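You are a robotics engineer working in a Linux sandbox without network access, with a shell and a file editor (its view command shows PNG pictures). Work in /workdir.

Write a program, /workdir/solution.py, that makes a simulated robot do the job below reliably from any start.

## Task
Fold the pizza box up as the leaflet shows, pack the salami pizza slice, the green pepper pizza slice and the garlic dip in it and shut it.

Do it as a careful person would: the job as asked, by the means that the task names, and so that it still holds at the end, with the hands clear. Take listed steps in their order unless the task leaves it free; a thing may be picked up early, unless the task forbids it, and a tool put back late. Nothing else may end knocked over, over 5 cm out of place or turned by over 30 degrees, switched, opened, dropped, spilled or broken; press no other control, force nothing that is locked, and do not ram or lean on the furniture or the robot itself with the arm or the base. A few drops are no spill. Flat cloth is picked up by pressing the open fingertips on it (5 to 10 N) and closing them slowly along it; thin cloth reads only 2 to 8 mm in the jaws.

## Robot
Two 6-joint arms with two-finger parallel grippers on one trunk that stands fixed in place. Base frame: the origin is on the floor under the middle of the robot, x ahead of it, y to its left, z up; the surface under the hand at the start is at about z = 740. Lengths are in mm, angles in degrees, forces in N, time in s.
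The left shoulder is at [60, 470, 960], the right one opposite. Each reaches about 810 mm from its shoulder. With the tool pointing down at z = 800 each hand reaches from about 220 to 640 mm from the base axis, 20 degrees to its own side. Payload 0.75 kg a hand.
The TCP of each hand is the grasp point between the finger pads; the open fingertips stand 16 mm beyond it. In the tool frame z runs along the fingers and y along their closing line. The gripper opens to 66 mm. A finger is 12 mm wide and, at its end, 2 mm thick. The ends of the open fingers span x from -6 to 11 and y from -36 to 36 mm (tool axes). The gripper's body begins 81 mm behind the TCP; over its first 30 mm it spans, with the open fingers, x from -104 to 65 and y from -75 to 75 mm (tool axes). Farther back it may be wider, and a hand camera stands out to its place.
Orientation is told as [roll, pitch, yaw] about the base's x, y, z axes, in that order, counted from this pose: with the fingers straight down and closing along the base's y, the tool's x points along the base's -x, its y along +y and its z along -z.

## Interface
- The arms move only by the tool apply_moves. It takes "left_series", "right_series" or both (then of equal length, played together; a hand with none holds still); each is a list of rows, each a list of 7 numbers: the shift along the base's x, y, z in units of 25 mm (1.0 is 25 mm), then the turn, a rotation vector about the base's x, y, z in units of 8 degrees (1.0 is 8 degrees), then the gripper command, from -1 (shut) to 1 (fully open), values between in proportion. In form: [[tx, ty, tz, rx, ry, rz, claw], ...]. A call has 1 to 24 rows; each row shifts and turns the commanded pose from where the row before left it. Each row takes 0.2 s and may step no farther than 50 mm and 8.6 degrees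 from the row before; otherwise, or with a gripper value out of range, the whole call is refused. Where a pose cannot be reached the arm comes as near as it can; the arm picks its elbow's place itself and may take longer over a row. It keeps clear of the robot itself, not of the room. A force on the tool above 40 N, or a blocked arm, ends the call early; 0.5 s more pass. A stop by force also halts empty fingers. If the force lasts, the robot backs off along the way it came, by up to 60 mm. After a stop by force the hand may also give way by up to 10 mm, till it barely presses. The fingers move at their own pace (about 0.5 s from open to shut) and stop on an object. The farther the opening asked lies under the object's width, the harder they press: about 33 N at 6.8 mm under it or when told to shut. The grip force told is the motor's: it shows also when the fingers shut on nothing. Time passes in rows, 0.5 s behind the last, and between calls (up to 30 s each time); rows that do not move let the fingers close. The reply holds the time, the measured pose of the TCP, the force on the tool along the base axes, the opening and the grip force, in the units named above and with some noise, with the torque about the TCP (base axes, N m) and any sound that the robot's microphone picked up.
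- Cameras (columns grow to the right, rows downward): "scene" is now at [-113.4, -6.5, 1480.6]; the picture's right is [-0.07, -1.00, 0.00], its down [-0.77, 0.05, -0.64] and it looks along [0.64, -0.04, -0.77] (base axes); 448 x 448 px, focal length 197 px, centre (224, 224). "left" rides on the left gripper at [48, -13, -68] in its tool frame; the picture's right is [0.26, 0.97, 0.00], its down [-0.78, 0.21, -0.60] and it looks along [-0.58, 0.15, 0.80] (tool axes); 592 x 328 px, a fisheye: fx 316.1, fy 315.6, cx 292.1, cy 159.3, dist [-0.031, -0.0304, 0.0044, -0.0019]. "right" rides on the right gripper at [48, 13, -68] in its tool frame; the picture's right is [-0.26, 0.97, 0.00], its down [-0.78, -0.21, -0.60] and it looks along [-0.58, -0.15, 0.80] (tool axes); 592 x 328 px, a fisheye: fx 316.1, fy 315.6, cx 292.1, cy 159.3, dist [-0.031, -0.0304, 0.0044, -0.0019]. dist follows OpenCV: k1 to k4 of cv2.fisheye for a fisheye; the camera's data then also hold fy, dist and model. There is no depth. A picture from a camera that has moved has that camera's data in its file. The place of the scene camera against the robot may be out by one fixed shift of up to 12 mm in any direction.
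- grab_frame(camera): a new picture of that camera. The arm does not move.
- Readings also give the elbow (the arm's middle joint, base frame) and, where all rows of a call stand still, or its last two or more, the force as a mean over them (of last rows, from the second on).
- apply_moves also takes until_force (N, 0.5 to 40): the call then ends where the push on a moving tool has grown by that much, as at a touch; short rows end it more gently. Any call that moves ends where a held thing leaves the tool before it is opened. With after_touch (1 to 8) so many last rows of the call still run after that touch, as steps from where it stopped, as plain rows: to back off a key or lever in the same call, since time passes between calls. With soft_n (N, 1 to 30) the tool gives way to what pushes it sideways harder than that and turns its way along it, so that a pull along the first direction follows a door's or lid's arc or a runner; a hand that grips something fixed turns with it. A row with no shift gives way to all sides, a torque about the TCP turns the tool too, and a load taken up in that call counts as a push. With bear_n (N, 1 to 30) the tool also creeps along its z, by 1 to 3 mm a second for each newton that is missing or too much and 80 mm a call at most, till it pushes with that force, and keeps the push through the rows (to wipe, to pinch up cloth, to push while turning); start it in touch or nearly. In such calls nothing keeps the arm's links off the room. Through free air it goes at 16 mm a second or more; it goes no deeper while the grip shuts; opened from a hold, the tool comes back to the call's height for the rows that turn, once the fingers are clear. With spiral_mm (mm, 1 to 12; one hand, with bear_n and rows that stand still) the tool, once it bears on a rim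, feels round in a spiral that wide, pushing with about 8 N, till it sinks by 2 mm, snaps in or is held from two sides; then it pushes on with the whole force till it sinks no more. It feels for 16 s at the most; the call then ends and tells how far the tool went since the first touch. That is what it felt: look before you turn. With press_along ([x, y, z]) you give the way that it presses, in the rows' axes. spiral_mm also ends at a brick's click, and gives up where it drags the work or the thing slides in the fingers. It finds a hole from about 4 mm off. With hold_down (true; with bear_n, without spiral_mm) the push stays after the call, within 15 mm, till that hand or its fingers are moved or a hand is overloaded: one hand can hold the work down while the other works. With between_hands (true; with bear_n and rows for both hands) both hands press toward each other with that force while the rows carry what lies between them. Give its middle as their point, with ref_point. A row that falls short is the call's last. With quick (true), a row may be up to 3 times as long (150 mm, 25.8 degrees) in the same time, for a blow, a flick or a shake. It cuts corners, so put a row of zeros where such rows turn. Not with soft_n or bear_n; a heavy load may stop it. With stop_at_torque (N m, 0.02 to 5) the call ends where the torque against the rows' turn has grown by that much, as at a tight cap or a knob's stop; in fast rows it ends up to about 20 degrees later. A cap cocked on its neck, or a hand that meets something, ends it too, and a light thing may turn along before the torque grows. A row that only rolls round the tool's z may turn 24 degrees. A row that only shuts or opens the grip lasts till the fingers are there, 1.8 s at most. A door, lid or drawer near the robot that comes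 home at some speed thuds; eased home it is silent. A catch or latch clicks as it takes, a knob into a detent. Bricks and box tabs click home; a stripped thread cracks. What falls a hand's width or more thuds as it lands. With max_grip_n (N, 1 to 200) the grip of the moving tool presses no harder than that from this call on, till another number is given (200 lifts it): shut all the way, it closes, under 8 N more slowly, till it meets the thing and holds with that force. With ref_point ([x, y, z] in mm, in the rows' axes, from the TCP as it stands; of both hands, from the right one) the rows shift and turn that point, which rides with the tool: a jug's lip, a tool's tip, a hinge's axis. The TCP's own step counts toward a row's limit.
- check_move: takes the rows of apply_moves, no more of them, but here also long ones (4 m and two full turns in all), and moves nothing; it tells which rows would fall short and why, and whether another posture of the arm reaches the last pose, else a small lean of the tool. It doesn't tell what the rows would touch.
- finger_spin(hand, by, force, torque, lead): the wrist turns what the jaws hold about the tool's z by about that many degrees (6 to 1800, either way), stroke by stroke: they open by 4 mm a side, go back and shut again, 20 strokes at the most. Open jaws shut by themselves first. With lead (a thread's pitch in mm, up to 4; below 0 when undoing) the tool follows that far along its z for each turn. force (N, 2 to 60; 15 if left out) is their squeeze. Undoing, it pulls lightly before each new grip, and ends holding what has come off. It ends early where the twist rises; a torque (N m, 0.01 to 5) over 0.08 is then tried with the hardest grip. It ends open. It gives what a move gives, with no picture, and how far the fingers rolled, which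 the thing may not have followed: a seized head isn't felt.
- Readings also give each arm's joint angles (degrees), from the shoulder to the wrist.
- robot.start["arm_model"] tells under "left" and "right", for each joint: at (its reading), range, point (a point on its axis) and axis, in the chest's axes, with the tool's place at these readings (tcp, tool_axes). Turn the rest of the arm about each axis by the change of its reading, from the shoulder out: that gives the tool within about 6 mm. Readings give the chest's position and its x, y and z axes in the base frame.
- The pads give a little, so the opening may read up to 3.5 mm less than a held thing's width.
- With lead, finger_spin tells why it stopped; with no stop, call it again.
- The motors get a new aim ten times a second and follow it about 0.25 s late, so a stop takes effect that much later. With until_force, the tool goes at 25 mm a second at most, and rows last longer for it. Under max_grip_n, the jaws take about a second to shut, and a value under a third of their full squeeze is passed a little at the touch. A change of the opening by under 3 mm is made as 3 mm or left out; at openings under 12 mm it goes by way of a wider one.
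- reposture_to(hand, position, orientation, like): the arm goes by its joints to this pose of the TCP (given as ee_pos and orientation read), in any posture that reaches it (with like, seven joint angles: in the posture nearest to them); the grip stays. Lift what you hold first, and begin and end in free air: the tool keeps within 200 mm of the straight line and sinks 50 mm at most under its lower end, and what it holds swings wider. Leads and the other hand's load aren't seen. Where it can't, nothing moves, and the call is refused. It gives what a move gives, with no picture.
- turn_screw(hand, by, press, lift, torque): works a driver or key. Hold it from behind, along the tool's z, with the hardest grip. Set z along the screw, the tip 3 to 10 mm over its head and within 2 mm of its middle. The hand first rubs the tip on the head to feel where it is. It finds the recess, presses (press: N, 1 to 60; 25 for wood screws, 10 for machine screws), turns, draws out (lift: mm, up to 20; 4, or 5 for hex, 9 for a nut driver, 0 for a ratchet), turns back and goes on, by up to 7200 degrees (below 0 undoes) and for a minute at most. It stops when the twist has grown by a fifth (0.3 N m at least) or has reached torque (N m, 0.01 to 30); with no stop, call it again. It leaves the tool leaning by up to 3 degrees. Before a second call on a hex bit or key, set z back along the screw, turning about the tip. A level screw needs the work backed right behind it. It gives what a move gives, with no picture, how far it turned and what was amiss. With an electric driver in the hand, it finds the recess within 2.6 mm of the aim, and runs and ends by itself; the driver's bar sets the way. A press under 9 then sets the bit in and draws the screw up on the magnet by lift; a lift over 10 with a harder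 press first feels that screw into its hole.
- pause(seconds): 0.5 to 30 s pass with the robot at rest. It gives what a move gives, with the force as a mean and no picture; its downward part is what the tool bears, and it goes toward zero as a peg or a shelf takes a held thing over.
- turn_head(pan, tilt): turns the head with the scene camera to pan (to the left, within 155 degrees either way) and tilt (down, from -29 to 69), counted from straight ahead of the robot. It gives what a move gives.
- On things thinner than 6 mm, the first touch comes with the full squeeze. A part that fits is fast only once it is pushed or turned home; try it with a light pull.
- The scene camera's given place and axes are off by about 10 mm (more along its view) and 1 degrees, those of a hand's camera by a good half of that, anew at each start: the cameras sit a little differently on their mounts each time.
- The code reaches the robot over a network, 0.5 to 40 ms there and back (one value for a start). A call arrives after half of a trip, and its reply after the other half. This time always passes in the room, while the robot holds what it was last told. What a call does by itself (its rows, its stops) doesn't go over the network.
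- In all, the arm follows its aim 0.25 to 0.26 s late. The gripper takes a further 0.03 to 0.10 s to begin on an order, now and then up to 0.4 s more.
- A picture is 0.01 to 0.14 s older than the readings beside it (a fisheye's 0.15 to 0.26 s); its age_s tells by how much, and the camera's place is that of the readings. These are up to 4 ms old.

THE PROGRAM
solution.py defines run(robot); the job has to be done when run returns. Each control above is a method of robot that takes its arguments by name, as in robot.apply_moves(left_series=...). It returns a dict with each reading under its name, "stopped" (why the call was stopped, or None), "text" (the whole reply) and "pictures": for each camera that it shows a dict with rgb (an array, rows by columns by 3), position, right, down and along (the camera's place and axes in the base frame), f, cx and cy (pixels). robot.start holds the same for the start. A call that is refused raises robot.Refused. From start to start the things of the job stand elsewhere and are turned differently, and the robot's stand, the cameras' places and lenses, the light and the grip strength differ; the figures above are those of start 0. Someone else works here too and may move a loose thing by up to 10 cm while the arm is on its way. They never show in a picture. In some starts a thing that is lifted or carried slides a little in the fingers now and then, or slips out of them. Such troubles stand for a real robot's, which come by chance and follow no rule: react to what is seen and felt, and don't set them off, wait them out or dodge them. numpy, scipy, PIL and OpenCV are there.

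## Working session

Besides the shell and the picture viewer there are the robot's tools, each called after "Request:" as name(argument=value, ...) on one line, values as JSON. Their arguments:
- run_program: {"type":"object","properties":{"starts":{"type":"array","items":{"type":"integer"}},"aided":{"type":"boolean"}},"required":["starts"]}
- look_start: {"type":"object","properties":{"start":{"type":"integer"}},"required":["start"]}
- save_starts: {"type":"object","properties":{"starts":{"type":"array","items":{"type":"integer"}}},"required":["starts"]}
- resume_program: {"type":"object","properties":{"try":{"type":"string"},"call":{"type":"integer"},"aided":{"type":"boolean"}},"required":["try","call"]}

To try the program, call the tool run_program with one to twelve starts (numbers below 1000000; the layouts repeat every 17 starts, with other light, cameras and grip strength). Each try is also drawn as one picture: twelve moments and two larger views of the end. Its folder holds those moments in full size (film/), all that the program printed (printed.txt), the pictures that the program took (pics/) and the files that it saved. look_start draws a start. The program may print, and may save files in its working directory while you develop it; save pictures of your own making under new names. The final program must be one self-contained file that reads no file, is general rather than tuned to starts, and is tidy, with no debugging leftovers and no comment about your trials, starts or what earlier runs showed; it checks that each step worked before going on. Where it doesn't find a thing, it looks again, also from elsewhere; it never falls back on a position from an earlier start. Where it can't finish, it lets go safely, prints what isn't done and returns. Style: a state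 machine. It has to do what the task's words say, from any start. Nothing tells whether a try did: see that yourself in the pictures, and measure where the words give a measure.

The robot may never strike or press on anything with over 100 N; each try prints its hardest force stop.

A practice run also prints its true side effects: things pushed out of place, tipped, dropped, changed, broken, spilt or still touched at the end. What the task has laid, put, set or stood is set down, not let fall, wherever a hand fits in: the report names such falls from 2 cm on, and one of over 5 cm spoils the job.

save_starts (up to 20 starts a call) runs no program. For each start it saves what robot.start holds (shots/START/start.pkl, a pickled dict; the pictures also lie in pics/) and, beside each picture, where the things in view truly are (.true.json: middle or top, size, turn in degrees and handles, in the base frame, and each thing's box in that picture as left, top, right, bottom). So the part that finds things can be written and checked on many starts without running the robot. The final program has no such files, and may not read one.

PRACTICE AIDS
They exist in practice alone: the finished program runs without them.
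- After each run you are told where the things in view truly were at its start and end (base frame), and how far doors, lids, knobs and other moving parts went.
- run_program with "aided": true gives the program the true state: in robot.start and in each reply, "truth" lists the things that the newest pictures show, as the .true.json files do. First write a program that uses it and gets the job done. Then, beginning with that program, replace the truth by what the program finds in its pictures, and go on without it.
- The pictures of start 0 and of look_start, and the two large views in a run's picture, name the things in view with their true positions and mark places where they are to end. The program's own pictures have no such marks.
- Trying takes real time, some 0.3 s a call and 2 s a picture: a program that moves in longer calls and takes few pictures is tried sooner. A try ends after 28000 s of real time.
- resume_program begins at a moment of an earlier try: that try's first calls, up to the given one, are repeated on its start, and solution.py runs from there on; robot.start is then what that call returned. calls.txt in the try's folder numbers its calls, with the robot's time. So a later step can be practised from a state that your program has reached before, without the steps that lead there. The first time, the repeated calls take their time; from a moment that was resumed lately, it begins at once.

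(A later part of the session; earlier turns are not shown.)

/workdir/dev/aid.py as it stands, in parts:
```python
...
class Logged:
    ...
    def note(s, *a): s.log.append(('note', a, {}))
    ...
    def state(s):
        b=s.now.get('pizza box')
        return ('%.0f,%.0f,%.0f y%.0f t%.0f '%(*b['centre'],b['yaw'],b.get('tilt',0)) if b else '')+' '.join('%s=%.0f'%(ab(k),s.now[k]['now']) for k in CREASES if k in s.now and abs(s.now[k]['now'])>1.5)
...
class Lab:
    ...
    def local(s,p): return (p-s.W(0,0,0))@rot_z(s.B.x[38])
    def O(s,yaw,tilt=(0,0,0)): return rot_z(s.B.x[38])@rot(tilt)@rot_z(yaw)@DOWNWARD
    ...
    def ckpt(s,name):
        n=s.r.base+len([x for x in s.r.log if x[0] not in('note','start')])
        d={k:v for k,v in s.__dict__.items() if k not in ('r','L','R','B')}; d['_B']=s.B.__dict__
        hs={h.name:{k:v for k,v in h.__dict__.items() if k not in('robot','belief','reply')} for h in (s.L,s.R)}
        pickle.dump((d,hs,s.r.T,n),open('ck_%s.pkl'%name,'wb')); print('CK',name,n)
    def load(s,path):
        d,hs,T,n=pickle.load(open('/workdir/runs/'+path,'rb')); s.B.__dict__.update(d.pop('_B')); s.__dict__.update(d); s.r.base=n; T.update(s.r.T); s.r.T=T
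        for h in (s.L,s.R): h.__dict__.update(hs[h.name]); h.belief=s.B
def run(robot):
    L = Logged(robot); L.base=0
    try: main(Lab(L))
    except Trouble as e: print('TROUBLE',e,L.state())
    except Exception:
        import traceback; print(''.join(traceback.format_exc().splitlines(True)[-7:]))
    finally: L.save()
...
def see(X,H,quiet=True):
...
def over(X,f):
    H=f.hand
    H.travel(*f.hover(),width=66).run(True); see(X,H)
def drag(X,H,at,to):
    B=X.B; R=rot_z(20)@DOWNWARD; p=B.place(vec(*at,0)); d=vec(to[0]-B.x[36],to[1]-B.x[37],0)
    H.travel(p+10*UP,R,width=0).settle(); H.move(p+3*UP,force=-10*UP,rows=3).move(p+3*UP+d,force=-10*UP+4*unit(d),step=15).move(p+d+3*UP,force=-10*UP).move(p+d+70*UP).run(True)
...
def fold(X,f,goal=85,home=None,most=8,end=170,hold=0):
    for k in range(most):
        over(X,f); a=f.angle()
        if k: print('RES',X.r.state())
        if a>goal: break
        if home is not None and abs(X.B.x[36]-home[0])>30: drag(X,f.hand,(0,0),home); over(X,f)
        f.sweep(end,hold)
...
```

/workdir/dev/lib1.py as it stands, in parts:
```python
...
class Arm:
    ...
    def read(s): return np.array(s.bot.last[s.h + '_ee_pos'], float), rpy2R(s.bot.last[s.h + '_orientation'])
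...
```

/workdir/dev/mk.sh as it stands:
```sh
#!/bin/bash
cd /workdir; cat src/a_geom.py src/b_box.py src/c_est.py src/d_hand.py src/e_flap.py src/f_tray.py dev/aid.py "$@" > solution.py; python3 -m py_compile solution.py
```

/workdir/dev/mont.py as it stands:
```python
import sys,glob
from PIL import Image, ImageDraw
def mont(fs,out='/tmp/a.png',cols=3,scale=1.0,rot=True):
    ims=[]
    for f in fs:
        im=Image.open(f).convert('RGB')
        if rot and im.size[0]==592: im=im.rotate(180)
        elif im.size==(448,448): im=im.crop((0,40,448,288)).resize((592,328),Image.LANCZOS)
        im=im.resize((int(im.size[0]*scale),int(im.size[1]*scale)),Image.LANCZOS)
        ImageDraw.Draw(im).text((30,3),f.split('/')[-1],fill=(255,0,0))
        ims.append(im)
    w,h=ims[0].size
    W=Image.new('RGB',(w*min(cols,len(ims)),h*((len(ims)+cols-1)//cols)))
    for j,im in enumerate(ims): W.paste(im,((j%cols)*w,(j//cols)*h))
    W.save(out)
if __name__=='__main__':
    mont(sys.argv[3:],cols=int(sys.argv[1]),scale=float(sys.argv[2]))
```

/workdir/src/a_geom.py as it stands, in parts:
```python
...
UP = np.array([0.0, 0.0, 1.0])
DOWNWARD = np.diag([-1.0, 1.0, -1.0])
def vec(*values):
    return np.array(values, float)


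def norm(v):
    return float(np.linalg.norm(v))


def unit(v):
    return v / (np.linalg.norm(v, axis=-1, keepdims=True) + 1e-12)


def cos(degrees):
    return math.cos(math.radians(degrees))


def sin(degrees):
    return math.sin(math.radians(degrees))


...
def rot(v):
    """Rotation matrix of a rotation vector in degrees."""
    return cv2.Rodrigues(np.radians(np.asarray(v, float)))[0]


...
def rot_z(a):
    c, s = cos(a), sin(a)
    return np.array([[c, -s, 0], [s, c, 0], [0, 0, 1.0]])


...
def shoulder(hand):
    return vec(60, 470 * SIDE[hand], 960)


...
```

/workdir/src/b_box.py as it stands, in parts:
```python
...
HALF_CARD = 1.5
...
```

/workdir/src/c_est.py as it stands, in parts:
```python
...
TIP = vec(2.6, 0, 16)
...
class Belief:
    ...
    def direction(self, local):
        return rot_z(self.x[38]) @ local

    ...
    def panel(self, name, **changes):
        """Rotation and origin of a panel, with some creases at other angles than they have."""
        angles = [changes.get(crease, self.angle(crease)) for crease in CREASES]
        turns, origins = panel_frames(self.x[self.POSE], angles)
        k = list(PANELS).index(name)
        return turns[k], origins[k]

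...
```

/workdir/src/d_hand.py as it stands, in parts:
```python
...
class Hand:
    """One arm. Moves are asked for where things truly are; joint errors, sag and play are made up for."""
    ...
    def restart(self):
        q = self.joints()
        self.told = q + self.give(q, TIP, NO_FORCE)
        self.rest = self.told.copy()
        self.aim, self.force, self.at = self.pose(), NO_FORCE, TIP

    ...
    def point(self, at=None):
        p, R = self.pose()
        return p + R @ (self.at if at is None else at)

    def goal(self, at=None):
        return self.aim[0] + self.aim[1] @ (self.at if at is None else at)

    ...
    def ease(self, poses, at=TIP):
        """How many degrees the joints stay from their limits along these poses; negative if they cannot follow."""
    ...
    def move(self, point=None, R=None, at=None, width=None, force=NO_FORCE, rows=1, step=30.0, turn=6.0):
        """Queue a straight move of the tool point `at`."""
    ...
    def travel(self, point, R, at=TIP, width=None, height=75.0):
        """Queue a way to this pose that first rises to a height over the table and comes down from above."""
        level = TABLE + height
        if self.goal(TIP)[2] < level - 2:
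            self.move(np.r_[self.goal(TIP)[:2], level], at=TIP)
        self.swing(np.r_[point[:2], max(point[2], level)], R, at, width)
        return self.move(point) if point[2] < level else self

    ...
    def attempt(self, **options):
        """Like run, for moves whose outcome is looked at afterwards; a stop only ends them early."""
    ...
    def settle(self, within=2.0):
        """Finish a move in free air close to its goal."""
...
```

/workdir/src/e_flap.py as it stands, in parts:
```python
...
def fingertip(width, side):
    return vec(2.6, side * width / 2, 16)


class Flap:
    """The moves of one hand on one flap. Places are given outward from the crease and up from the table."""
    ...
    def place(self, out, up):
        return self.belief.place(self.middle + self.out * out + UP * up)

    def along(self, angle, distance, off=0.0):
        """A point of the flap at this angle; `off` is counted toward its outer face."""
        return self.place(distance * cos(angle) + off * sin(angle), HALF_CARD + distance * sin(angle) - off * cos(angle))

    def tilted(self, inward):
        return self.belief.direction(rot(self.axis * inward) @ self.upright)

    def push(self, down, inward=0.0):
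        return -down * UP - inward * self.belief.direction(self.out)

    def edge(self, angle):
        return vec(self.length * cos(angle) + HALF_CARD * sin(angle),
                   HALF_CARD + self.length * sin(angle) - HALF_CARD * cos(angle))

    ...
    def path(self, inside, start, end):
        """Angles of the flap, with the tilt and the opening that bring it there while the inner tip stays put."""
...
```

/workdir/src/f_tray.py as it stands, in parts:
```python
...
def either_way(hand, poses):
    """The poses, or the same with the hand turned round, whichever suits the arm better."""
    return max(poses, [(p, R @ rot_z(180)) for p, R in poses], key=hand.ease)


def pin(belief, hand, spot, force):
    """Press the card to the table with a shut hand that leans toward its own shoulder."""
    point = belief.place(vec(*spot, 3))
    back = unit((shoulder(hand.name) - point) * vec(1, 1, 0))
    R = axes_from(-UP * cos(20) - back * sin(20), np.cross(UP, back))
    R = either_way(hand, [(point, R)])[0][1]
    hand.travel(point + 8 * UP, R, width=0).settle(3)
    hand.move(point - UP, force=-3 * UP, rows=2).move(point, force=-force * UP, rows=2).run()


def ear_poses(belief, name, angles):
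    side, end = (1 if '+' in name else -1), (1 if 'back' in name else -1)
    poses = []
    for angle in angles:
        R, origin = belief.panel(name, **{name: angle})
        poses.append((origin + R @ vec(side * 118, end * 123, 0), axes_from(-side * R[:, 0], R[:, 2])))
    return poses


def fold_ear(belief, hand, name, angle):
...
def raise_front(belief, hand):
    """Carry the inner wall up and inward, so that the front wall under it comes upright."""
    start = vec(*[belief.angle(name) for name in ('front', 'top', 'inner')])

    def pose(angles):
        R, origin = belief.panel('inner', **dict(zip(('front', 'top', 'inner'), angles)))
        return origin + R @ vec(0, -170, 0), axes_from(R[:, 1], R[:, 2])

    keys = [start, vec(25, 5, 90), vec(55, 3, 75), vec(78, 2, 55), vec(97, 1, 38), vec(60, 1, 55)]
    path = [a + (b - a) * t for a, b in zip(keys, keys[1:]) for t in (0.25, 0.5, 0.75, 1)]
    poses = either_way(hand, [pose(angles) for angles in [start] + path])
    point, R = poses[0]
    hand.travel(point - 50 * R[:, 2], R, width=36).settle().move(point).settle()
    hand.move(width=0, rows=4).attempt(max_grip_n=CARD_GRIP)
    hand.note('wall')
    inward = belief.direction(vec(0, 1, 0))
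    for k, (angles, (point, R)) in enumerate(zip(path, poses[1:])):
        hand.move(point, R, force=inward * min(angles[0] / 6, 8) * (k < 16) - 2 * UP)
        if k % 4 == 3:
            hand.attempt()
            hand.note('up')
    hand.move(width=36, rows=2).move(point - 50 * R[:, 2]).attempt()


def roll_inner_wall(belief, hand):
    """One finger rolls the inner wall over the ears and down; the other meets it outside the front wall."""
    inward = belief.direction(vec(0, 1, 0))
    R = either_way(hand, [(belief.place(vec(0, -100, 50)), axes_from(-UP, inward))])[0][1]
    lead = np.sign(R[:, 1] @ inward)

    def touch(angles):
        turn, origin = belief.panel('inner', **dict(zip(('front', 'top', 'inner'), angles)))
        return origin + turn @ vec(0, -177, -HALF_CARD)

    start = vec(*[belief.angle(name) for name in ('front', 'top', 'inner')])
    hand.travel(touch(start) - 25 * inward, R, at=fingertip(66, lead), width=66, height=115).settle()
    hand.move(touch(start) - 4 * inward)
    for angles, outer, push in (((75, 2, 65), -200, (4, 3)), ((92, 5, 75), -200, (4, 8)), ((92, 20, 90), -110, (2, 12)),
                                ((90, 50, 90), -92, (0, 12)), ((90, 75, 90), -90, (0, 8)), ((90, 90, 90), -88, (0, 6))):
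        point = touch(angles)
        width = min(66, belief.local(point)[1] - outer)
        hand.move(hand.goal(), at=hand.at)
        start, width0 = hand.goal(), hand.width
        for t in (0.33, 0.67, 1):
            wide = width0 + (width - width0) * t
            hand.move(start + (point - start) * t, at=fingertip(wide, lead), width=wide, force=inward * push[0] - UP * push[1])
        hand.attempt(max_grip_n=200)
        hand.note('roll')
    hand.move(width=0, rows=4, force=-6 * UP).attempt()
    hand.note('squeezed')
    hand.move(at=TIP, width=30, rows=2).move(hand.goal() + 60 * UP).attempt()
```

View /tmp/a.png

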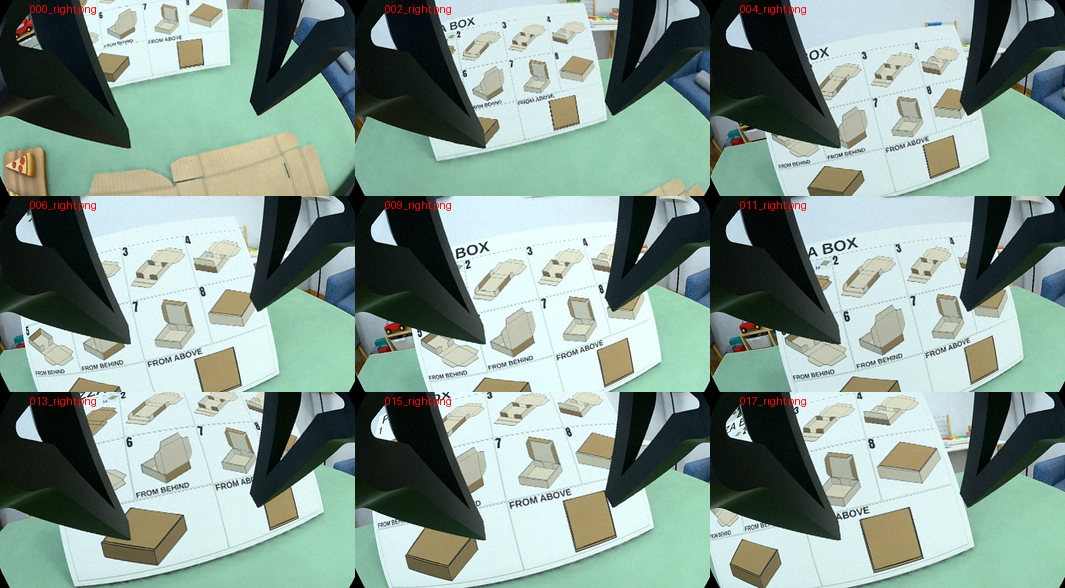

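```bash
cd /workdir; cat runs/030_start15/printed.txt | cut -c1-420; cat dev/dump.py; python3 dev/dump.py runs/030_start15/log.pkl 0 40 | cut -c1-220
```

```text
RES 365,-263,742 y-11 t0 si+=78
pinch i-53,1 o3,0 F11,8 w57/0 a82 | top135/31/38 i-53,2 o-24,20 F24,4 w34/0 a132 | held i-54,2 o-25,20 F26,2 w34/0 a132 | RES 350,-261,742 y-12 t0 si+=78
pinch i-52,1 o4,0 F12,8 w57/0 a80 | top151/32/29 i-50,3 o-27,17 F11,2 w27/5 a140 | RES 335,-259,742 y-13 t0 si+=80
pinch i-52,1 o3,0 F12,8 w55/0 a82 | top151/32/29 i-50,3 o-28,17 F8,5 w26/4 a138 | held i-50,3 o-28,16 F9,3 w26/4 a139 | RES 320,-254,742 y-15 t0 si+=82
pinch i-53,1 o1,0 F9,8 w54/2 a89 | top160/26/25 i-52,4 o-32,14 F12,1 w22/4 a138 | held i-52,4 o-32,14 F12,2 w22/4 a138 | RES 297,-251,741 y-14 t0 si+=82
import pickle,sys
exec(open('/workdir/dev/base0.py').read()); exec(open('/workdir/dev/kin.py').read())
np.set_printoptions(precision=1,suppress=True,linewidth=220)
log=pickle.load(open(sys.argv[1],'rb')); a,b=int(sys.argv[2]),int(sys.argv[3])
def short(k): k=k.replace('pizza box ',''); return ''.join(w[0] for w in k.split()) if ' ' in k else k
for i,(n,kw,r) in enumerate(log):
    if not a<=i<b: continue
    if n=='note': continue
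    hs=[h for h in ('left','right') if h+'_series' in kw or n=='start']
    t=r.get('truth'); t=(t['things'] if isinstance(t,dict) else t) or []
    bx=[x for x in t if x['name']=='pizza box']
    s=' '.join('%s=%.0f'%(short(x['name']),x['now']) for x in t if abs(x.get('now',0))>1)
    if n=='grab_frame': print(i,'pic',kw['camera'],s); continue
    print(i,' '.join('%s%d %s %s F%s o%.0f'%(h[0],len(kw.get(h+'_series',[])),np.array(r[h+'_ee_pos']),np.array(r[h+'_orientation']).round().astype(int),np.array(r[h+'_wrist_force']).round().astype(int),r[h+'_opening']) for h in hs),(bx[0]['centre'],bx[0]['yaw'],bx[0].get('tilt')) if bx else '',s,r.get('stopped') or '')
0 l0 [ 369.   196.6 1015.6] [1 1 0] F[1 0 1] o66 r0 [ 473.8 -273.4  833.4] [ 2  0 82] F[ 1 -1 -3] o66 ([365.0, -263.0, 742.0], -11.0, 0) rs=78 rbe=-1 rfe=-1 
1 r1 [ 468.2 -271.3  838.9] [ 1  0 82] F[ 7  3 -2] o66 ([365.0, -263.0, 742.0], -11.0, 0) rs=78 rbe=-1 rfe=-1 
2 r1 [ 467.9 -271.5  838.6] [ 1  0 82] F[ 7  3 -3] o66 ([365.0, -263.0, 742.0], -11.0, 0) rs=78 rbe=-1 rfe=-1 
3 pic right rs=78 rbe=-1 rfe=-1
5 r2 [ 439.5 -264.7  816.2] [ 2  0 82] F[ 6  3 -3] o66 ([365.0, -263.0, 742.0], -11.0, 0) rs=78 rbe=-1 rfe=-1 
6 r3 [ 436.8 -266.1  771.2] [ 2  0 81] F[ 3  2 -1] o66 ([365.0, -263.0, 742.0], -11.0, 0) rs=78 rbe=-1 rfe=-1 
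7 r1 [ 432.8 -266.6  761.1] [ 3  0 82] F[ 1 -1  2] o66 ([365.0, -263.0, 742.0], -11.0, 0) rs=78 rbe=-1 rfe=-1 
8 r1 [ 434.7 -265.9  764.9] [ 2  0 82] F[ 2  1 -2] o66 ([365.0, -263.0, 742.0], -11.0, 0) rs=78 rbe=-1 rfe=-1 
9 r8 [ 428.7 -264.9  758.8] [ 2  0 82] F[ 8  2 11] o57 ([365.0, -263.0, 741.0], -11.0, 0) rs=82 rbe=-1 rfe=-1 
10 r8 [ 411.3 -267.7  766.9] [-31   2  80] F[ 4 -1 24] o34 ([355.0, -262.0, 741.0], -12.0, 0) rs=132 rbe=-1 rfe=-1 
11  ([355.0, -262.0, 741.0], -12.0, 0) rs=132 rbe=-1 rfe=-1 
12  ([355.0, -262.0, 741.0], -12.0, 0) rs=132 rbe=-1 rfe=-1 
13  ([355.0, -262.0, 741.0], -12.0, 0) rs=132 rbe=-1 rfe=-1 
14  ([354.0, -262.0, 741.0], -12.0, 0) rs=132 rbe=-1 rfe=-1 
15  ([354.0, -262.0, 741.0], -12.0, 0) rs=132 rbe=-1 rfe=-1 
16 r7 [ 429.8 -266.   820.7] [ 1  0 82] F[-1  0 -4] o66 ([350.0, -261.0, 742.0], -12.0, 0) rs=78 rbe=-1 rfe=-1 
17 r3 [ 465.9 -271.7  839. ] [ 1  0 82] F[-5 -2  1] o66 ([350.0, -261.0, 742.0], -12.0, 0) rs=78 rbe=-1 rfe=-1 
18 r1 [ 466.4 -271.6  839. ] [ 1  0 82] F[-6 -3  0] o66 ([350.0, -261.0, 742.0], -12.0, 0) rs=78 rbe=-1 rfe=-1 
19 pic right rs=78 rbe=-1 rfe=-1
21 r2 [ 425.6 -264.5  816.4] [ 2  0 82] F[ 6  3 -2] o66 ([350.0, -261.0, 742.0], -12.0, 0) rs=78 rbe=-1 rfe=-1 
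22 r3 [ 421.2 -264.1  767.7] [ 2  0 81] F[ 4  1 -1] o66 ([350.0, -261.0, 742.0], -12.0, 0) rs=78 rbe=-1 rfe=-1 
23 r1 [ 416.5 -266.5  761.4] [ 3  1 82] F[ 0 -1  2] o66 ([350.0, -261.0, 742.0], -12.0, 0) rs=78 rbe=-1 rfe=-1 
24 r1 [ 422.4 -263.5  766.3] [ 2  0 81] F[ 2  0 -3] o66 ([350.0, -261.0, 742.0], -12.0, 0) rs=78 rbe=-1 rfe=-1 
25 r1 [ 418.9 -265.4  765. ] [ 3  0 81] F[-4 -2  2] o66 ([350.0, -261.0, 742.0], -12.0, 0) rs=78 rbe=-1 rfe=-1 
26 r8 [ 415.4 -264.9  759. ] [ 2  0 81] F[ 9  2 12] o57 ([350.0, -261.0, 741.0], -12.0, 0) rs=80 rbe=-1 rfe=-1 
27 r11 [ 396.5 -266.8  766.2] [-32   3  80] F[ 2 -2 11] o27 ([340.0, -260.0, 741.0], -13.0, 0) rs=140 rbe=-7 rfe=-7 
28 r7 [ 421.1 -270.1  824.1] [ 1  0 81] F[ 0  0 -4] o66 ([335.0, -259.0, 742.0], -13.0, 0) rs=80 
29 r2 [ 452.8 -273.6  838.5] [ 1  0 82] F[-6 -4  0] o66 ([335.0, -259.0, 742.0], -13.0, 0) rs=80 
30 r1 [ 453.1 -273.3  838.3] [ 1  0 82] F[-6 -2  1] o66 ([335.0, -259.0, 742.0], -13.0, 0) rs=80 
31 pic right rs=80
33 r2 [ 407.7 -262.   818.8] [ 2  0 80] F[ 5  3 -2] o66 ([335.0, -259.0, 742.0], -13.0, 0) rs=80 
34 r1 [ 406.7 -266.3  817. ] [ 2  0 80] F[ 2  2 -2] o66 ([335.0, -259.0, 742.0], -13.0, 0) rs=80 
35 r3 [ 408.2 -264.2  768.9] [ 2  0 80] F[ 4  1 -1] o66 ([335.0, -259.0, 742.0], -13.0, 0) rs=80 
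36 r1 [ 402.2 -267.4  759.8] [ 3  1 80] F[-1 -1  2] o66 ([335.0, -259.0, 742.0], -13.0, 0) rs=80 
37 r1 [ 404.4 -265.5  765.2] [ 2  0 80] F[ 3  2 -4] o66 ([335.0, -259.0, 742.0], -13.0, 0) rs=80 
38 r8 [ 399.4 -263.3  759. ] [ 2  0 80] F[ 8  0 12] o55 ([335.0, -259.0, 741.0], -13.0, 0) rs=82 
39 r10 [ 381.7 -263.6  765.9] [-33   2  78] F[ 5 -2  8] o26 ([324.0, -256.0, 741.0], -14.0, 0) rs=138 rbe=-5 rfe=-5 
```

```bash
cd /workdir; cat > dev/e25.py <<'EOF'
def main(X):
    X.load('025_start15/ck_b.pkl'); A=X.R; B=X.B
    f=Flap(B,A,'side+',10); f.lever=34
    over(X,f)
    hand=A; out,up=f.edge(f.angle()); inside=52; pinp=fingertip(66,-f.outer); width=inside+out-0.1*up
    hand.move(f.place(-50,up+10),f.tilted(-1),at=pinp,width=66).settle()
    hand.move(f.place(-50,9)).move(f.place(-inside,8)).settle()
    opt=dict(bear_n=15,press_along=[0,0,-1])
    def tx(): print('\n  T:',hand.reply['text'][:0],[l for l in hand.reply['text'].split('\n') if not l.startswith(('left','right_','chest','head','clock'))],hand.reply['clock'])
    hand.move(f.place(-inside,3),rows=6).run(**opt); f.note('bear'); tx()
    hand.restart()
    hand.move(rows=2).run(); f.note('after')
    hand.restart()
    hand.move(rows=3).run(**opt); f.note('bear2'); tx()
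    hand.restart(); pin=hand.point(pinp)
    hand.move(pin,at=pinp,rows=4)
    hand.move(pin,at=fingertip(width,-f.outer),width=width-2,rows=2)
    last=(f.angle(),0,width)
    steps=f.path(inside,f.angle(),155)
    for step in steps:
        angle,tilt,w=step
        if step is steps[-1] or abs(tilt-last[1])>5 or last[2]-w>3.5 or angle-last[0]>9:
            hand.move(pin,f.tilted(tilt),at=fingertip(w-1,-f.outer),width=max(0,w-4),force=f.push(0,3)); last=step
    hand.move(rows=4)
    print(len(hand.queue),last)
    hand.attempt(max_grip_n=24,**opt); f.note('top'); tx()
    hand.restart(); hand.move(rows=4).attempt(bear_n=22,press_along=[0,0,-1],hold_down=True); f.note('more'); tx()
    hand.reply=X.r.pause(seconds=20); f.note('held')
    hand.restart(); hand.move(hand.goal()+60*UP,f.tilted(0),width=66).attempt()
    over(X,f); print('RES',X.r.state())
EOF
dev/mk.sh dev/e25.py
```

```text
(no output)
```

Request:
resume_program(try="025_start15", call=43, aided=true)

```text
start 15: the program ran to its end; ended at 127 s after 18 calls; force stops 0; side effects: none; picture: runs/031_start15/film.png
truly, at the start (base frame, mm): pizza box middle [409.0, -217.0, 741.0], turned -8.0 degrees; salami pizza slice middle [542.0, 241.0, 761.0], turned -90.0 degrees; pizza box inside top [409.0, -216.0, 743.0], turned -8.0 degrees; green pepper pizza slice middle [455.0, 239.0, 761.0], turned 90.0 degrees; garlic dip middle [360.0, 240.0, 764.0], turned -90.0 degrees; pizza serving board middle [450.0, 240.0, 746.0], turned -90.0 degrees; pizza box left back ear middle [316.0, -86.0, 741.0], turned to 0.0 degrees (shut 90.0, open 0.0); pizza box lid flap middle [458.0, 113.0, 741.0], turned to 0.0 degrees (shut 90.0, open 0.0); pizza box left lid wing middle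 [343.0, 26.0, 741.0], turned to 0.0 degrees (shut 90.0, open 0.0); pizza box left side middle [299.0, -201.0, 741.0], turned to 0.0 degrees (shut 90.0, open 0.0); pizza box back wall middle [426.0, -102.0, 741.0], turned to -0.0 degrees (shut 90.0, open 0.0); pizza box lid middle [442.0, 8.0, 741.0], turned to 0.0 degrees (shut 90.0, open 0.0); pizza box right lid wing middle [543.0, -4.0, 741.0], turned to 0.0 degrees (shut 90.0, open 0.0); pizza box left front ear middle [282.0, -317.0, 741.0], turned to -0.0 degrees (shut 90.0, open 0.0); pizza box right back ear middle [536.0, -119.0, 741.0], turned to 0.0 degrees (shut 90.0, open 0.0); pizza box front wall middle [392.0, -332.0, 741.0], turned to -0.0 degrees (shut 90.0, open 0.0)
truly, at the end (base frame, mm): pizza box middle [343.0, -263.0, 742.0], turned -11.0 degrees; salami pizza slice middle [542.0, 241.0, 761.0], turned -90.0 degrees; pizza box inside top [344.0, -262.0, 743.0], turned -11.0 degrees; green pepper pizza slice middle [455.0, 239.0, 761.0], turned 90.0 degrees; garlic dip middle [360.0, 240.0, 764.0], turned -90.0 degrees; pizza box right side middle [432.0, -280.0, 766.0], turned to 82.2 degrees (shut 90.0, open 0.0); pizza box right back ear middle [453.0, -167.0, 766.0], turned to 0.2 degrees (shut 90.0, open 0.0); pizza box right front ear middle [409.0, -396.0, 766.0], turned to 0.2 degrees (shut 90.0, open 0.0); pizza box back wall middle [365.0, -149.0, 742.0], turned to -0.0 degrees (shut 90.0, open 0.0); pizza box front wall middle [321.0, -378.0, 742.0], turned to 0.0 degrees (shut 90.0, open 0.0); pizza box wall top middle [316.0, -405.0, 742.0], turned to -0.0 degrees (shut 90.0, open 0.0); pizza box inner wall middle [311.0, -432.0, 742.0], turned to -0.0 degrees (shut 90.0,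 open 0.0); pizza box right lid wing middle [486.0, -56.0, 742.0], turned to 0.1 degrees (shut 90.0, open 0.0); pizza box left side middle [234.0, -242.0, 742.0], turned to 0.1 degrees (shut 90.0, open 0.0); pizza box lid middle [386.0, -40.0, 741.0], turned to 0.0 degrees (shut 90.0, open 0.0); pizza box left back ear middle [256.0, -129.0, 742.0], turned to 0.1 degrees (shut 90.0, open 0.0)
truly, parts that move: pizza box left back ear turns from 90 (shut) to 0 (open) degrees: 0 at the start, 0 to 0.1 on the way, 0.1 at the end; pizza box lid flap turns from 90 (shut) to 0 (open) degrees: 0 at the start, 0 to 0 on the way, 0 at the end; pizza box left lid wing turns from 90 (shut) to 0 (open) degrees: 0 at the start, 0 to 0 on the way, 0 at the end; pizza box left side turns from 90 (shut) to 0 (open) degrees: 0 at the start, 0 to 0.1 on the way, 0.1 at the end; pizza box back wall turns from 90 (shut) to 0 (open) degrees: -0 at the start, -0 to -0 on the way, -0 at the end; pizza box lid turns from 90 (shut) to 0 (open) degrees: 0 at the start, 0 to 0 on the way, 0 at the end; pizza box right lid wing turns from 90 (shut) to 0 (open) degrees: 0 at the start, 0 to 0.1 on the way, 0.1 at the end; pizza box left front ear turns from 90 (shut) to 0 (open) degrees: -0 at the start, -0 to 0.2 on the way, 0.1 at the end
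bear i-50,1 o16,1 F22,-6 w66/1 a78 | 
  T:  ["right joints allow a turn about the tool's z of: [230.0, -120.0]"] 95.1
after i-50,1 o16,1 F21,-6 w66/1 a78 | bear2 i-50,1 o16,1 F14,-5 w66/0 a78 | 
  T:  ["right joints allow a turn about the tool's z of: [230.0, -120.0]"] 97.2
20 (np.float64(155.93874868210264), 32.48669754469774, 25.566582223428412)
top i-40,3 o-22,16 F14,0 w22/4 a140 | 
  T:  ["right joints allow a turn about the tool's z of: [140.0, -200.0]"] 101.8
more i-38,3 o-20,15 F26,-5 w22/4 a139 | 
  T:  ["right joints allow a turn about the tool's z of: [140.0, -210.0]"] 103.2
held i-38,3 o-20,15 F25,-4 w22/4 a139 | RES 343,-263,742 y-11 t0 si+=82
```

```bash
cd /workdir; python3 dev/dump.py runs/031_start15/log.pkl 4 22 | cut -c1-150; python3 dev/mont.py 3 0.7 runs/031_start15/film/0[3-8]*.png; python3 -c "
from PIL import Image; import glob
print([Image.open(f).size for f in sorted(glob.glob('runs/031_start15/film/*'))][:2], sorted(glob.glob('runs/031_start15/film/*')))"
```

```text
5 r2 [ 436.4 -264.1  815.8] [ 2  0 82] F[ 6  3 -3] o66 ([365.0, -263.0, 742.0], -11.0, 0) rs=78 rbe=-1 rfe=-1 
6 r1 [ 436.1 -267.1  817.1] [ 3  0 81] F[ 0  1 -4] o66 ([365.0, -263.0, 742.0], -11.0, 0) rs=78 rbe=-1 rfe=-1 
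7 r3 [ 437.2 -265.5  770.9] [ 2  0 82] F[3 0 0] o66 ([365.0, -263.0, 742.0], -11.0, 0) rs=78 rbe=-1 rfe=-1 
8 r1 [ 431.7 -266.3  761. ] [ 3  1 82] F[-4 -2  2] o66 ([365.0, -263.0, 742.0], -11.0, 0) rs=78 rbe=-1 rfe=-1 
9 r1 [ 435.  -264.2  764.6] [ 2  0 82] F[ 0  1 -4] o66 ([365.0, -263.0, 742.0], -11.0, 0) rs=78 rbe=-1 rfe=-1 
10 r6 [ 436.8 -265.4  759. ] [ 2  0 82] F[-7 -4 22] o66 ([365.0, -263.0, 741.0], -11.0, 0) rs=78 rbe=-1 rfe=-1 
11 r2 [ 436.9 -265.4  759. ] [ 2  0 82] F[-7 -3 21] o66 ([365.0, -263.0, 741.0], -11.0, 0) rs=78 rbe=-1 rfe=-1 
12 r3 [ 436.7 -265.4  759. ] [ 2  0 82] F[-5 -1 14] o66 ([365.0, -263.0, 741.0], -11.0, 0) rs=78 rbe=-1 rfe=-1 
13 r20 [ 419.6 -264.1  765.5] [-34   2  80] F[ 0 -2 14] o22 ([360.0, -262.0, 741.0], -10.0, 0) rs=140 rbe=-9 rfe=-9 
14 r4 [ 421.4 -263.9  764.8] [-35   1  80] F[-6 -6 26] o22 ([360.0, -262.0, 741.0], -10.0, 0) rs=139 rbe=-9 rfe=-9 
15  ([360.0, -262.0, 741.0], -10.0, 0) rs=139 rbe=-9 rfe=-9 
16 r6 [ 414.4 -266.2  805.5] [ 4  1 83] F[-5 -1  1] o66 ([343.0, -263.0, 742.0], -11.0, 0) rs=82 
17 r3 [ 455.1 -276.2  817.9] [ 4  1 82] F[-5 -2  1] o66 ([343.0, -263.0, 742.0], -11.0, 0) rs=82 
18 r1 [ 455.5 -276.   817.6] [ 4  1 82] F[-5 -2  0] o66 ([343.0, -263.0, 742.0], -11.0, 0) rs=82 
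19 pic right rs=82
[(640, 400), (640, 400)] ['runs/031_start15/film/00_87s.png', 'runs/031_start15/film/01_87s.png', 'runs/031_start15/film/02_93s.png', 'runs/031_start15/film/03_93s.png', 'runs/031_start15/film/04_93s.png', 'runs/031_start15/film/05_102s.png', 'runs/031_start15/film/06_102s.png', 'runs/031_start15/film/07_124s.png', 'runs/031_start15/film/08_124s.png', 'runs/031_start15/film/09_124s.png', 'runs/031_start15/film/10_127s.png', 'runs/031_start15/film/11_127s.png']
```

```bash
cd /workdir; python3 - <<'EOF'
s=open('src/e_flap.py').read()
s=s.rstrip('\n')+'''

    def press_over(self, end, hold):
        """While the other hand holds the card, the outer fingertip bends the standing flap over to this angle."""
        hand, start, lever = self.hand, self.angle(), self.length - 9
        tip = fingertip(66, self.outer)

        def lean_on(angle, force):
            hand.move(self.along(angle, lever, HALF_CARD), force=self.push(2 - force * cos(angle), force * sin(angle)))

        clear = self.edge(start)[0] + 9
        hand.move(self.place(clear, self.length + 15), self.tilted(-4), at=tip, width=66).settle()
        hand.move(self.place(clear, lever * sin(start))).settle()
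        for angle in np.linspace(start, end, int((end - start) / 7) + 2):
            force = min(6.0, (angle - start) / 9) + (min(8.0, (angle - 130) / 2) if angle > 130 else 0)
            lean_on(angle, force)
        hand.attempt()
        self.note('over')
        for _ in range(4):
            point = self.belief.local(hand.point()) - self.middle
            short = end + 2 - math.degrees(math.atan2(point[2] - HALF_CARD, point @ self.out)) % 360
            if short < 2 or force > 24:
                break
            force += min(5.0, short / 4 + 1)
            lean_on(end, force)
            hand.move().attempt()
            self.note('more')
        hand.reply = hand.robot.pause(seconds=hold)
        self.note('held')
        for angle in np.linspace(end, 85, 5)[1:]:
            hand.move(self.along(angle, lever, HALF_CARD))
        hand.move(self.place(15, lever)).move(self.place(15, self.length + 25)).attempt()
'''
open('src/e_flap.py','w').write(s+'\n\n')
s=open('src/f_tray.py').read()
a=s.index('def pin('); b=s.index('def ear_poses')
s=s[:a]+'''def pin(belief, hand, spot, force):
    """Press the card to the table with a shut hand that leans toward its own shoulder."""
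    point = belief.place(vec(*spot, 3))
    back = unit((shoulder(hand.name) - point) * vec(1, 1, 0))
    for lean in (20, 27, 34, 41):
        R = axes_from(-UP * cos(lean) - back * sin(lean), np.cross(back, UP))
        if hand.ease([(point, R), (point + 75 * UP, R)]) > 10:
            break
    hand.travel(point + 8 * UP, R, width=0).settle(3)
    hand.move(point - UP, force=-3 * UP, rows=2).move(point, force=-force * UP, rows=2).run()


'''+s[b:]
open('src/f_tray.py','w').write(s)
EOF
python3 - <<'EOF'
import numpy as np
exec(open('/workdir/src/a_geom.py').read())
def axes_from(fingers, closing):
    closing = unit(closing - (closing @ fingers) * fingers)
    return np.column_stack([np.cross(closing, fingers), closing, fingers])
back=vec(-1,0,0); print(axes_from(-UP,np.cross(back,UP)))
EOF
cat > dev/e26.py <<'EOF'
def main(X):
    X.load('027_start15/ck_c.pkl'); A=X.R; B=X.B
    print(X.r.state(),B.x[36:40])
    pin(B,X.L,(0,225),22); X.L.note('pin')
    for name in ('side+','side-'):
        f=Flap(B,A,name,20)
        for end in (150,158,165):
            over(X,f); print('RES',X.r.state())
            if f.angle()>86: break
            f.press_over(end,20)
    over(X,f); print('RES',X.r.state()); X.ckpt('d')
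EOF
dev/mk.sh dev/e26.py
```

```text
[[-1.  0. -0.]
 [ 0.  1. -0.]
 [ 0.  0. -1.]]
```

Request:
resume_program(try="027_start15", call=98, aided=true)

```text
start 15: the program ran to its end; ended at 341 s after 73 calls; force stops 0; side effects: pz box lid is still touched; picture: runs/032_start15/film.png
truly, at the start (base frame, mm): pizza box middle [409.0, -217.0, 741.0], turned -8.0 degrees; salami pizza slice middle [542.0, 241.0, 761.0], turned -90.0 degrees; pizza box inside top [409.0, -216.0, 743.0], turned -8.0 degrees; green pepper pizza slice middle [455.0, 239.0, 761.0], turned 90.0 degrees; garlic dip middle [360.0, 240.0, 764.0], turned -90.0 degrees; pizza serving board middle [450.0, 240.0, 746.0], turned -90.0 degrees; pizza box left back ear middle [316.0, -86.0, 741.0], turned to 0.0 degrees (shut 90.0, open 0.0); pizza box lid flap middle [458.0, 113.0, 741.0], turned to 0.0 degrees (shut 90.0, open 0.0); pizza box left lid wing middle [343.0, 26.0, 741.0], turned to 0.0 degrees (shut 90.0, open 0.0); pizza box left side middle [299.0, -201.0, 741.0], turned to 0.0 degrees (shut 90.0, open 0.0); pizza box back wall middle [426.0, -102.0, 741.0], turned to -0.0 degrees (shut 90.0, open 0.0); pizza box lid middle [442.0, 8.0, 741.0], turned to 0.0 degrees (shut 90.0, open 0.0); pizza box right lid wing middle [543.0, -4.0, 741.0], turned to 0.0 degrees (shut 90.0, open 0.0); pizza box left front ear middle [282.0, -317.0, 741.0], turned to -0.0 degrees (shut 90.0, open 0.0); pizza box right back ear middle [536.0, -119.0, 741.0], turned to 0.0 degrees (shut 90.0, open 0.0); pizza box front wall middle [392.0, -332.0, 741.0], turned to -0.0 degrees (shut 90.0, open 0.0)
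truly, at the end (base frame, mm): pizza box middle [455.0, -260.0, 742.0], turned -7.0 degrees; salami pizza slice middle [542.0, 241.0, 761.0], turned -90.0 degrees; pizza box inside top [455.0, -258.0, 743.0], turned -7.0 degrees; green pepper pizza slice middle [455.0, 239.0, 761.0], turned 90.0 degrees; garlic dip middle [360.0, 240.0, 764.0], turned -90.0 degrees; pizza box lid middle [482.0, -34.0, 741.0], turned to 0.0 degrees (shut 90.0, open 0.0); pizza box left side middle [368.0, -249.0, 766.0], turned to 87.3 degrees (shut 90.0, open 0.0); pizza box lid flap middle [494.0, 72.0, 741.0], turned to 0.0 degrees (shut 90.0, open 0.0); pizza box left lid wing middle [381.0, -19.0, 742.0], turned to 0.1 degrees (shut 90.0, open 0.0); pizza box right lid wing middle [582.0, -42.0, 742.0], turned to 0.1 degrees (shut 90.0, open 0.0); pizza box left back ear middle [376.0, -134.0, 766.0], turned to -11.3 degrees (shut 90.0, open 0.0); pizza box back wall middle [469.0, -144.0, 741.0], turned to -0.0 degrees (shut 90.0, open 0.0); pizza box right back ear middle [558.0, -155.0, 766.0], turned to -3.4 degrees (shut 90.0, open 0.0); pizza box left front ear middle [349.0, -365.0, 766.0], turned to -10.9 degrees (shut 90.0, open 0.0); pizza box front wall middle [442.0, -375.0, 742.0], turned to 0.0 degrees (shut 90.0, open 0.0); pizza box right side middle [543.0, -270.0, 766.0], turned to 84.6 degrees (shut 90.0, open 0.0)
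truly, parts that move: pizza box left back ear turns from 90 (shut) to 0 (open) degrees: 0 at the start, -25.1 to 0 on the way, -11.3 at the end; pizza box lid flap turns from 90 (shut) to 0 (open) degrees: 0 at the start, 0 to 0 on the way, 0 at the end; pizza box left lid wing turns from 90 (shut) to 0 (open) degrees: 0 at the start, 0 to 0.1 on the way, 0.1 at the end; pizza box left side turns from 90 (shut) to 0 (open) degrees: 0 at the start, 0 to 146.5 on the way, 87.3 at the end; pizza box back wall turns from 90 (shut) to 0 (open) degrees: -0 at the start, -0 to -0 on the way, -0 at the end; pizza box lid turns from 90 (shut) to 0 (open) degrees: 0 at the start, 0 to 0 on the way, 0 at the end; pizza box right lid wing turns from 90 (shut) to 0 (open) degrees: 0 at the start, 0 to 0.1 on the way, 0.1 at the end; pizza box left front ear turns from 90 (shut) to 0 (open) degrees: -0 at the start, -24.7 to -0 on the way, -10.9 at the end
455,-259,742 y-7 t0 si+=77 si-=72 [ 458.3 -257.9   -5.9  739.9]
pin p-0,225,4 F2,-1,24 w0/26 456,-260,742 y-7 t0 si+=77 si-=72
RES 456,-260,742 y-7 t0 si+=77 si-=72
over i-96,29 o-30,25 F20,11 w66/0 a141 | more i-94,30 o-28,27 F-0,0 w66/0 a137 | more i-95,31 o-29,27 F-2,2 w66/0 a137 | more i-94,32 o-28,28 F-0,1 w66/0 a135 | held i-94,32 o-28,28 F-0,0 w66/0 a135 | RES 454,-260,742 y-7 t0 si+=82 si-=72
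over i-95,27 o-29,23 F25,7 w66/0 a142 | more i-93,27 o-27,24 F1,4 w66/0 a138 | more i-92,28 o-26,25 F2,-2 w66/0 a136 | more i-93,27 o-27,24 F2,0 w66/0 a139 | held i-93,27 o-27,24 F3,1 w66/0 a138 | RES 454,-260,742 y-7 t0 si+=83 si-=72
over i-96,27 o-30,23 F29,5 w66/0 a143 | more i-94,27 o-28,24 F3,-2 w66/0 a141 | more i-94,27 o-28,23 F2,-2 w66/0 a141 | more i-94,26 o-28,23 F3,-2 w66/0 a141 | held i-93,27 o-27,23 F3,-0 w66/0 a140 | RES 454,-260,742 y-7 t0 si+=85 be+=-3 si-=72
over i-97,31 o-31,26 F22,14 w66/0 a141 | more i-97,30 o-31,26 F2,1 w66/0 a142 | more i-97,30 o-31,26 F1,3 w66/0 a142 | more i-98,30 o-32,26 F3,4 w66/0 a142 | held i-98,30 o-32,26 F2,4 w66/0 a142 | RES 455,-260,742 y-7 t0 si+=85 be+=-3 si-=84
over i-97,30 o-31,26 F31,19 w66/0 a143 | more i-98,29 o-32,25 F7,10 w66/0 a144 | more i-98,28 o-32,25 F6,10 w66/0 a145 | more i-99,28 o-33,24 F6,7 w66/0 a146 | held i-99,28 o-33,24 F4,5 w66/0 a146 | RES 455,-260,742 y-7 t0 si+=85 be+=-3 si-=87 fe-=-11 be-=-11
RES 455,-260,742 y-7 t0 si+=85 be+=-3 si-=87 fe-=-11 be-=-11
CK d 171
```

```bash
cd /workdir; cat dev/e22.py; cat runs/028_start15/printed.txt | cut -c1-300
```

```text
def main(X):
    X.load('027_start15/ck_c.pkl'); A=X.R; B=X.B
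    drag(X,A,(0,0),(375,-320))
    X.L.travel(B.place(vec(0,330,130)),rot_z(-50)@rot([0,-15,0])@DOWNWARD,width=66).run(True); see(X,X.L)
    pin(B,X.L,(0,325),10); H=Hand.note; Hand.note=lambda *a:0
    for n in ('front ear+','front ear-','back ear-','back ear+'):
        A.travel(B.place(vec(60 if '+' in n else -60,-90 if 'front' in n else 60,110)),X.O(50),width=66).run(True); see(X,A)
        fold_ear(B,A,n,158)
    Hand.note=H; see(X,A); print(X.r.state())
    X.L.move(X.L.goal()+40*UP).run(True); X.ckpt('e')
    fold(X,Flap(X.B,A,'inner',0),55,most=6,end=135); X.ckpt('f')
396,-301,742 y-10 t0 si+=77 fe+=80 be+=79 si-=71 be-=81
CK e 147
pinch i-9,2 o47,-0 F10,5 w56/0 a0 | top50/42/55 i-8,3 o28,36 F22,7 w48/15 a48 | RES 396,-291,742 y-10 t0 in=17 si+=77 fe+=80 si-=71 fe-=80
pinch i-13,2 o48,1 F18,8 w61/13 a17 | top70/42/54 i-8,4 o22,32 F16,7 w41/4 a62 | RES 398,-275,742 y-10 t0 in=29 si+=77 fe+=79 fe-=79
pinch i-16,2 o43,1 F23,7 w60/8 a30 | top132/42/12 i-9,8 o-6,11 F29,10 w3/24 a142 | RES 398,-275,742 y-10 t0 in=75 si+=77 fe+=79 fe-=79
CK f 179
```

```bash
cd /workdir; python3 - <<'EOF'
s=open('src/e_flap.py').read()
s=s.replace("""            hand.move().attempt()
            self.note('more')""","""            hand.move(force=hand.force).attempt()
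            self.note('more')""")
open('src/e_flap.py','w').write(s)
s=open('src/f_tray.py').read()
a=s.index('def roll_inner_wall')
s=s[:a]+'''def roll_inner_wall(belief, hand):
    """The outer finger stands the front wall up; the inner one rolls the inner wall over the ears and down."""
    inward = belief.direction(vec(0, 1, 0))
    upright = either_way(hand, [(belief.place(vec(0, -100, 50)), axes_from(-UP, inward))])[0][1]
    outer = -np.sign(upright[:, 1] @ inward)

    def on_wall(name, v, front, top=0, inner=0):
        turn, origin = belief.panel(name, front=front, top=top, inner=inner)
        return origin + turn @ vec(0, v, -HALF_CARD)

    def lean(tilt):
        return rot(belief.direction(vec(tilt, 0, 0))) @ upright

    def step(point, tilt, width, push, down, **options):
        hand.move(point, lean(tilt), at=fingertip(width, outer), width=max(0, width - options.pop('squeeze', 0)),
                  force=push * inward - down * UP, **options)

    front = belief.angle('front')
    start = on_wall('front', -124, front)
    hand.travel(start - 45 * lean(52)[:, 2] - 4 * UP, lean(52), at=fingertip(66, outer), width=66).settle()
    hand.move(start - 6 * inward - 4 * UP).settle()
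    for angle in np.linspace(front, 90, 5)[1:]:
        step(on_wall('front', -121, angle), 52, 66, 7 * (angle - front) / (90 - front), 0)
    hand.attempt()
    hand.note('up')
    foot = on_wall('front', -118, 90)
    for top, inner in ((1, 60), (2, 75), (4, 90), (12, 97), (27, 97), (45, 94), (62, 92), (77, 91), (90, 90)):
        span = on_wall('inner', -172, 90, top, inner) - foot
        tilt = min(52, max(0, math.degrees(math.atan2(span[2], span @ inward))))
        below = top + inner - 90
        step(foot, tilt, norm(span), 9, 10 * cos(max(0, below)) * min(1, (below + 31) / 30), squeeze=3 + max(0, below) / 12, rows=2)
        hand.attempt(max_grip_n=200)
        hand.note('roll%d' % (top + inner))
    hand.move(width=0, rows=3, force=5 * inward - 6 * UP).attempt()
    hand.note('squeezed')
    hand.move(at=TIP, width=30, rows=2).move(hand.goal() + 60 * UP).attempt()
'''
open('src/f_tray.py','w').write(s)
EOF
cat > dev/e27.py <<'EOF'
def main(X):
    X.load('032_start15/ck_d.pkl'); A=X.R; B=X.B
    X.L.move(X.L.goal()+70*UP).run(True)
    drag(X,A,(0,0),(372,-320))
    A.travel(B.place(vec(60,-90,110)),X.O(50),width=66).run(True); see(X,A)
    X.L.travel(B.place(vec(0,330,130)),rot_z(-50)@rot([0,-15,0])@DOWNWARD,width=66).run(True); see(X,X.L)
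    pin(B,X.L,(0,310),22); H=Hand.note; Hand.note=lambda *a:0
    for n in ('front ear+','front ear-','back ear-','back ear+'):
        A.travel(B.place(vec(60 if '+' in n else -60,-90 if 'front' in n else 60,110)),X.O(50),width=66).run(True); see(X,A)
        fold_ear(B,A,n,158)
    Hand.note=H; see(X,A); print(X.r.state())
    X.ckpt('e')
    fold(X,Flap(X.B,A,'inner',0),55,most=6,end=135); X.ckpt('f')
    raise_front(B,A)
    A.travel(B.place(vec(0,-140,130)),X.O(20),width=66).run(True); see(X,A); print(X.r.state()); X.ckpt('g')
    roll_inner_wall(B,A)
    A.travel(B.place(vec(0,-90,130)),X.O(20),width=66).run(True); see(X,A); print(X.r.state()); X.ckpt('h')
EOF
sed -i 's/vec(78, 2, 55), vec(97, 1, 38), vec(60, 1, 55)/vec(75, 2, 58), vec(88, 1, 47), vec(55, 1, 60)/' src/f_tray.py
dev/mk.sh dev/e27.py
```

```text
(no output)
```

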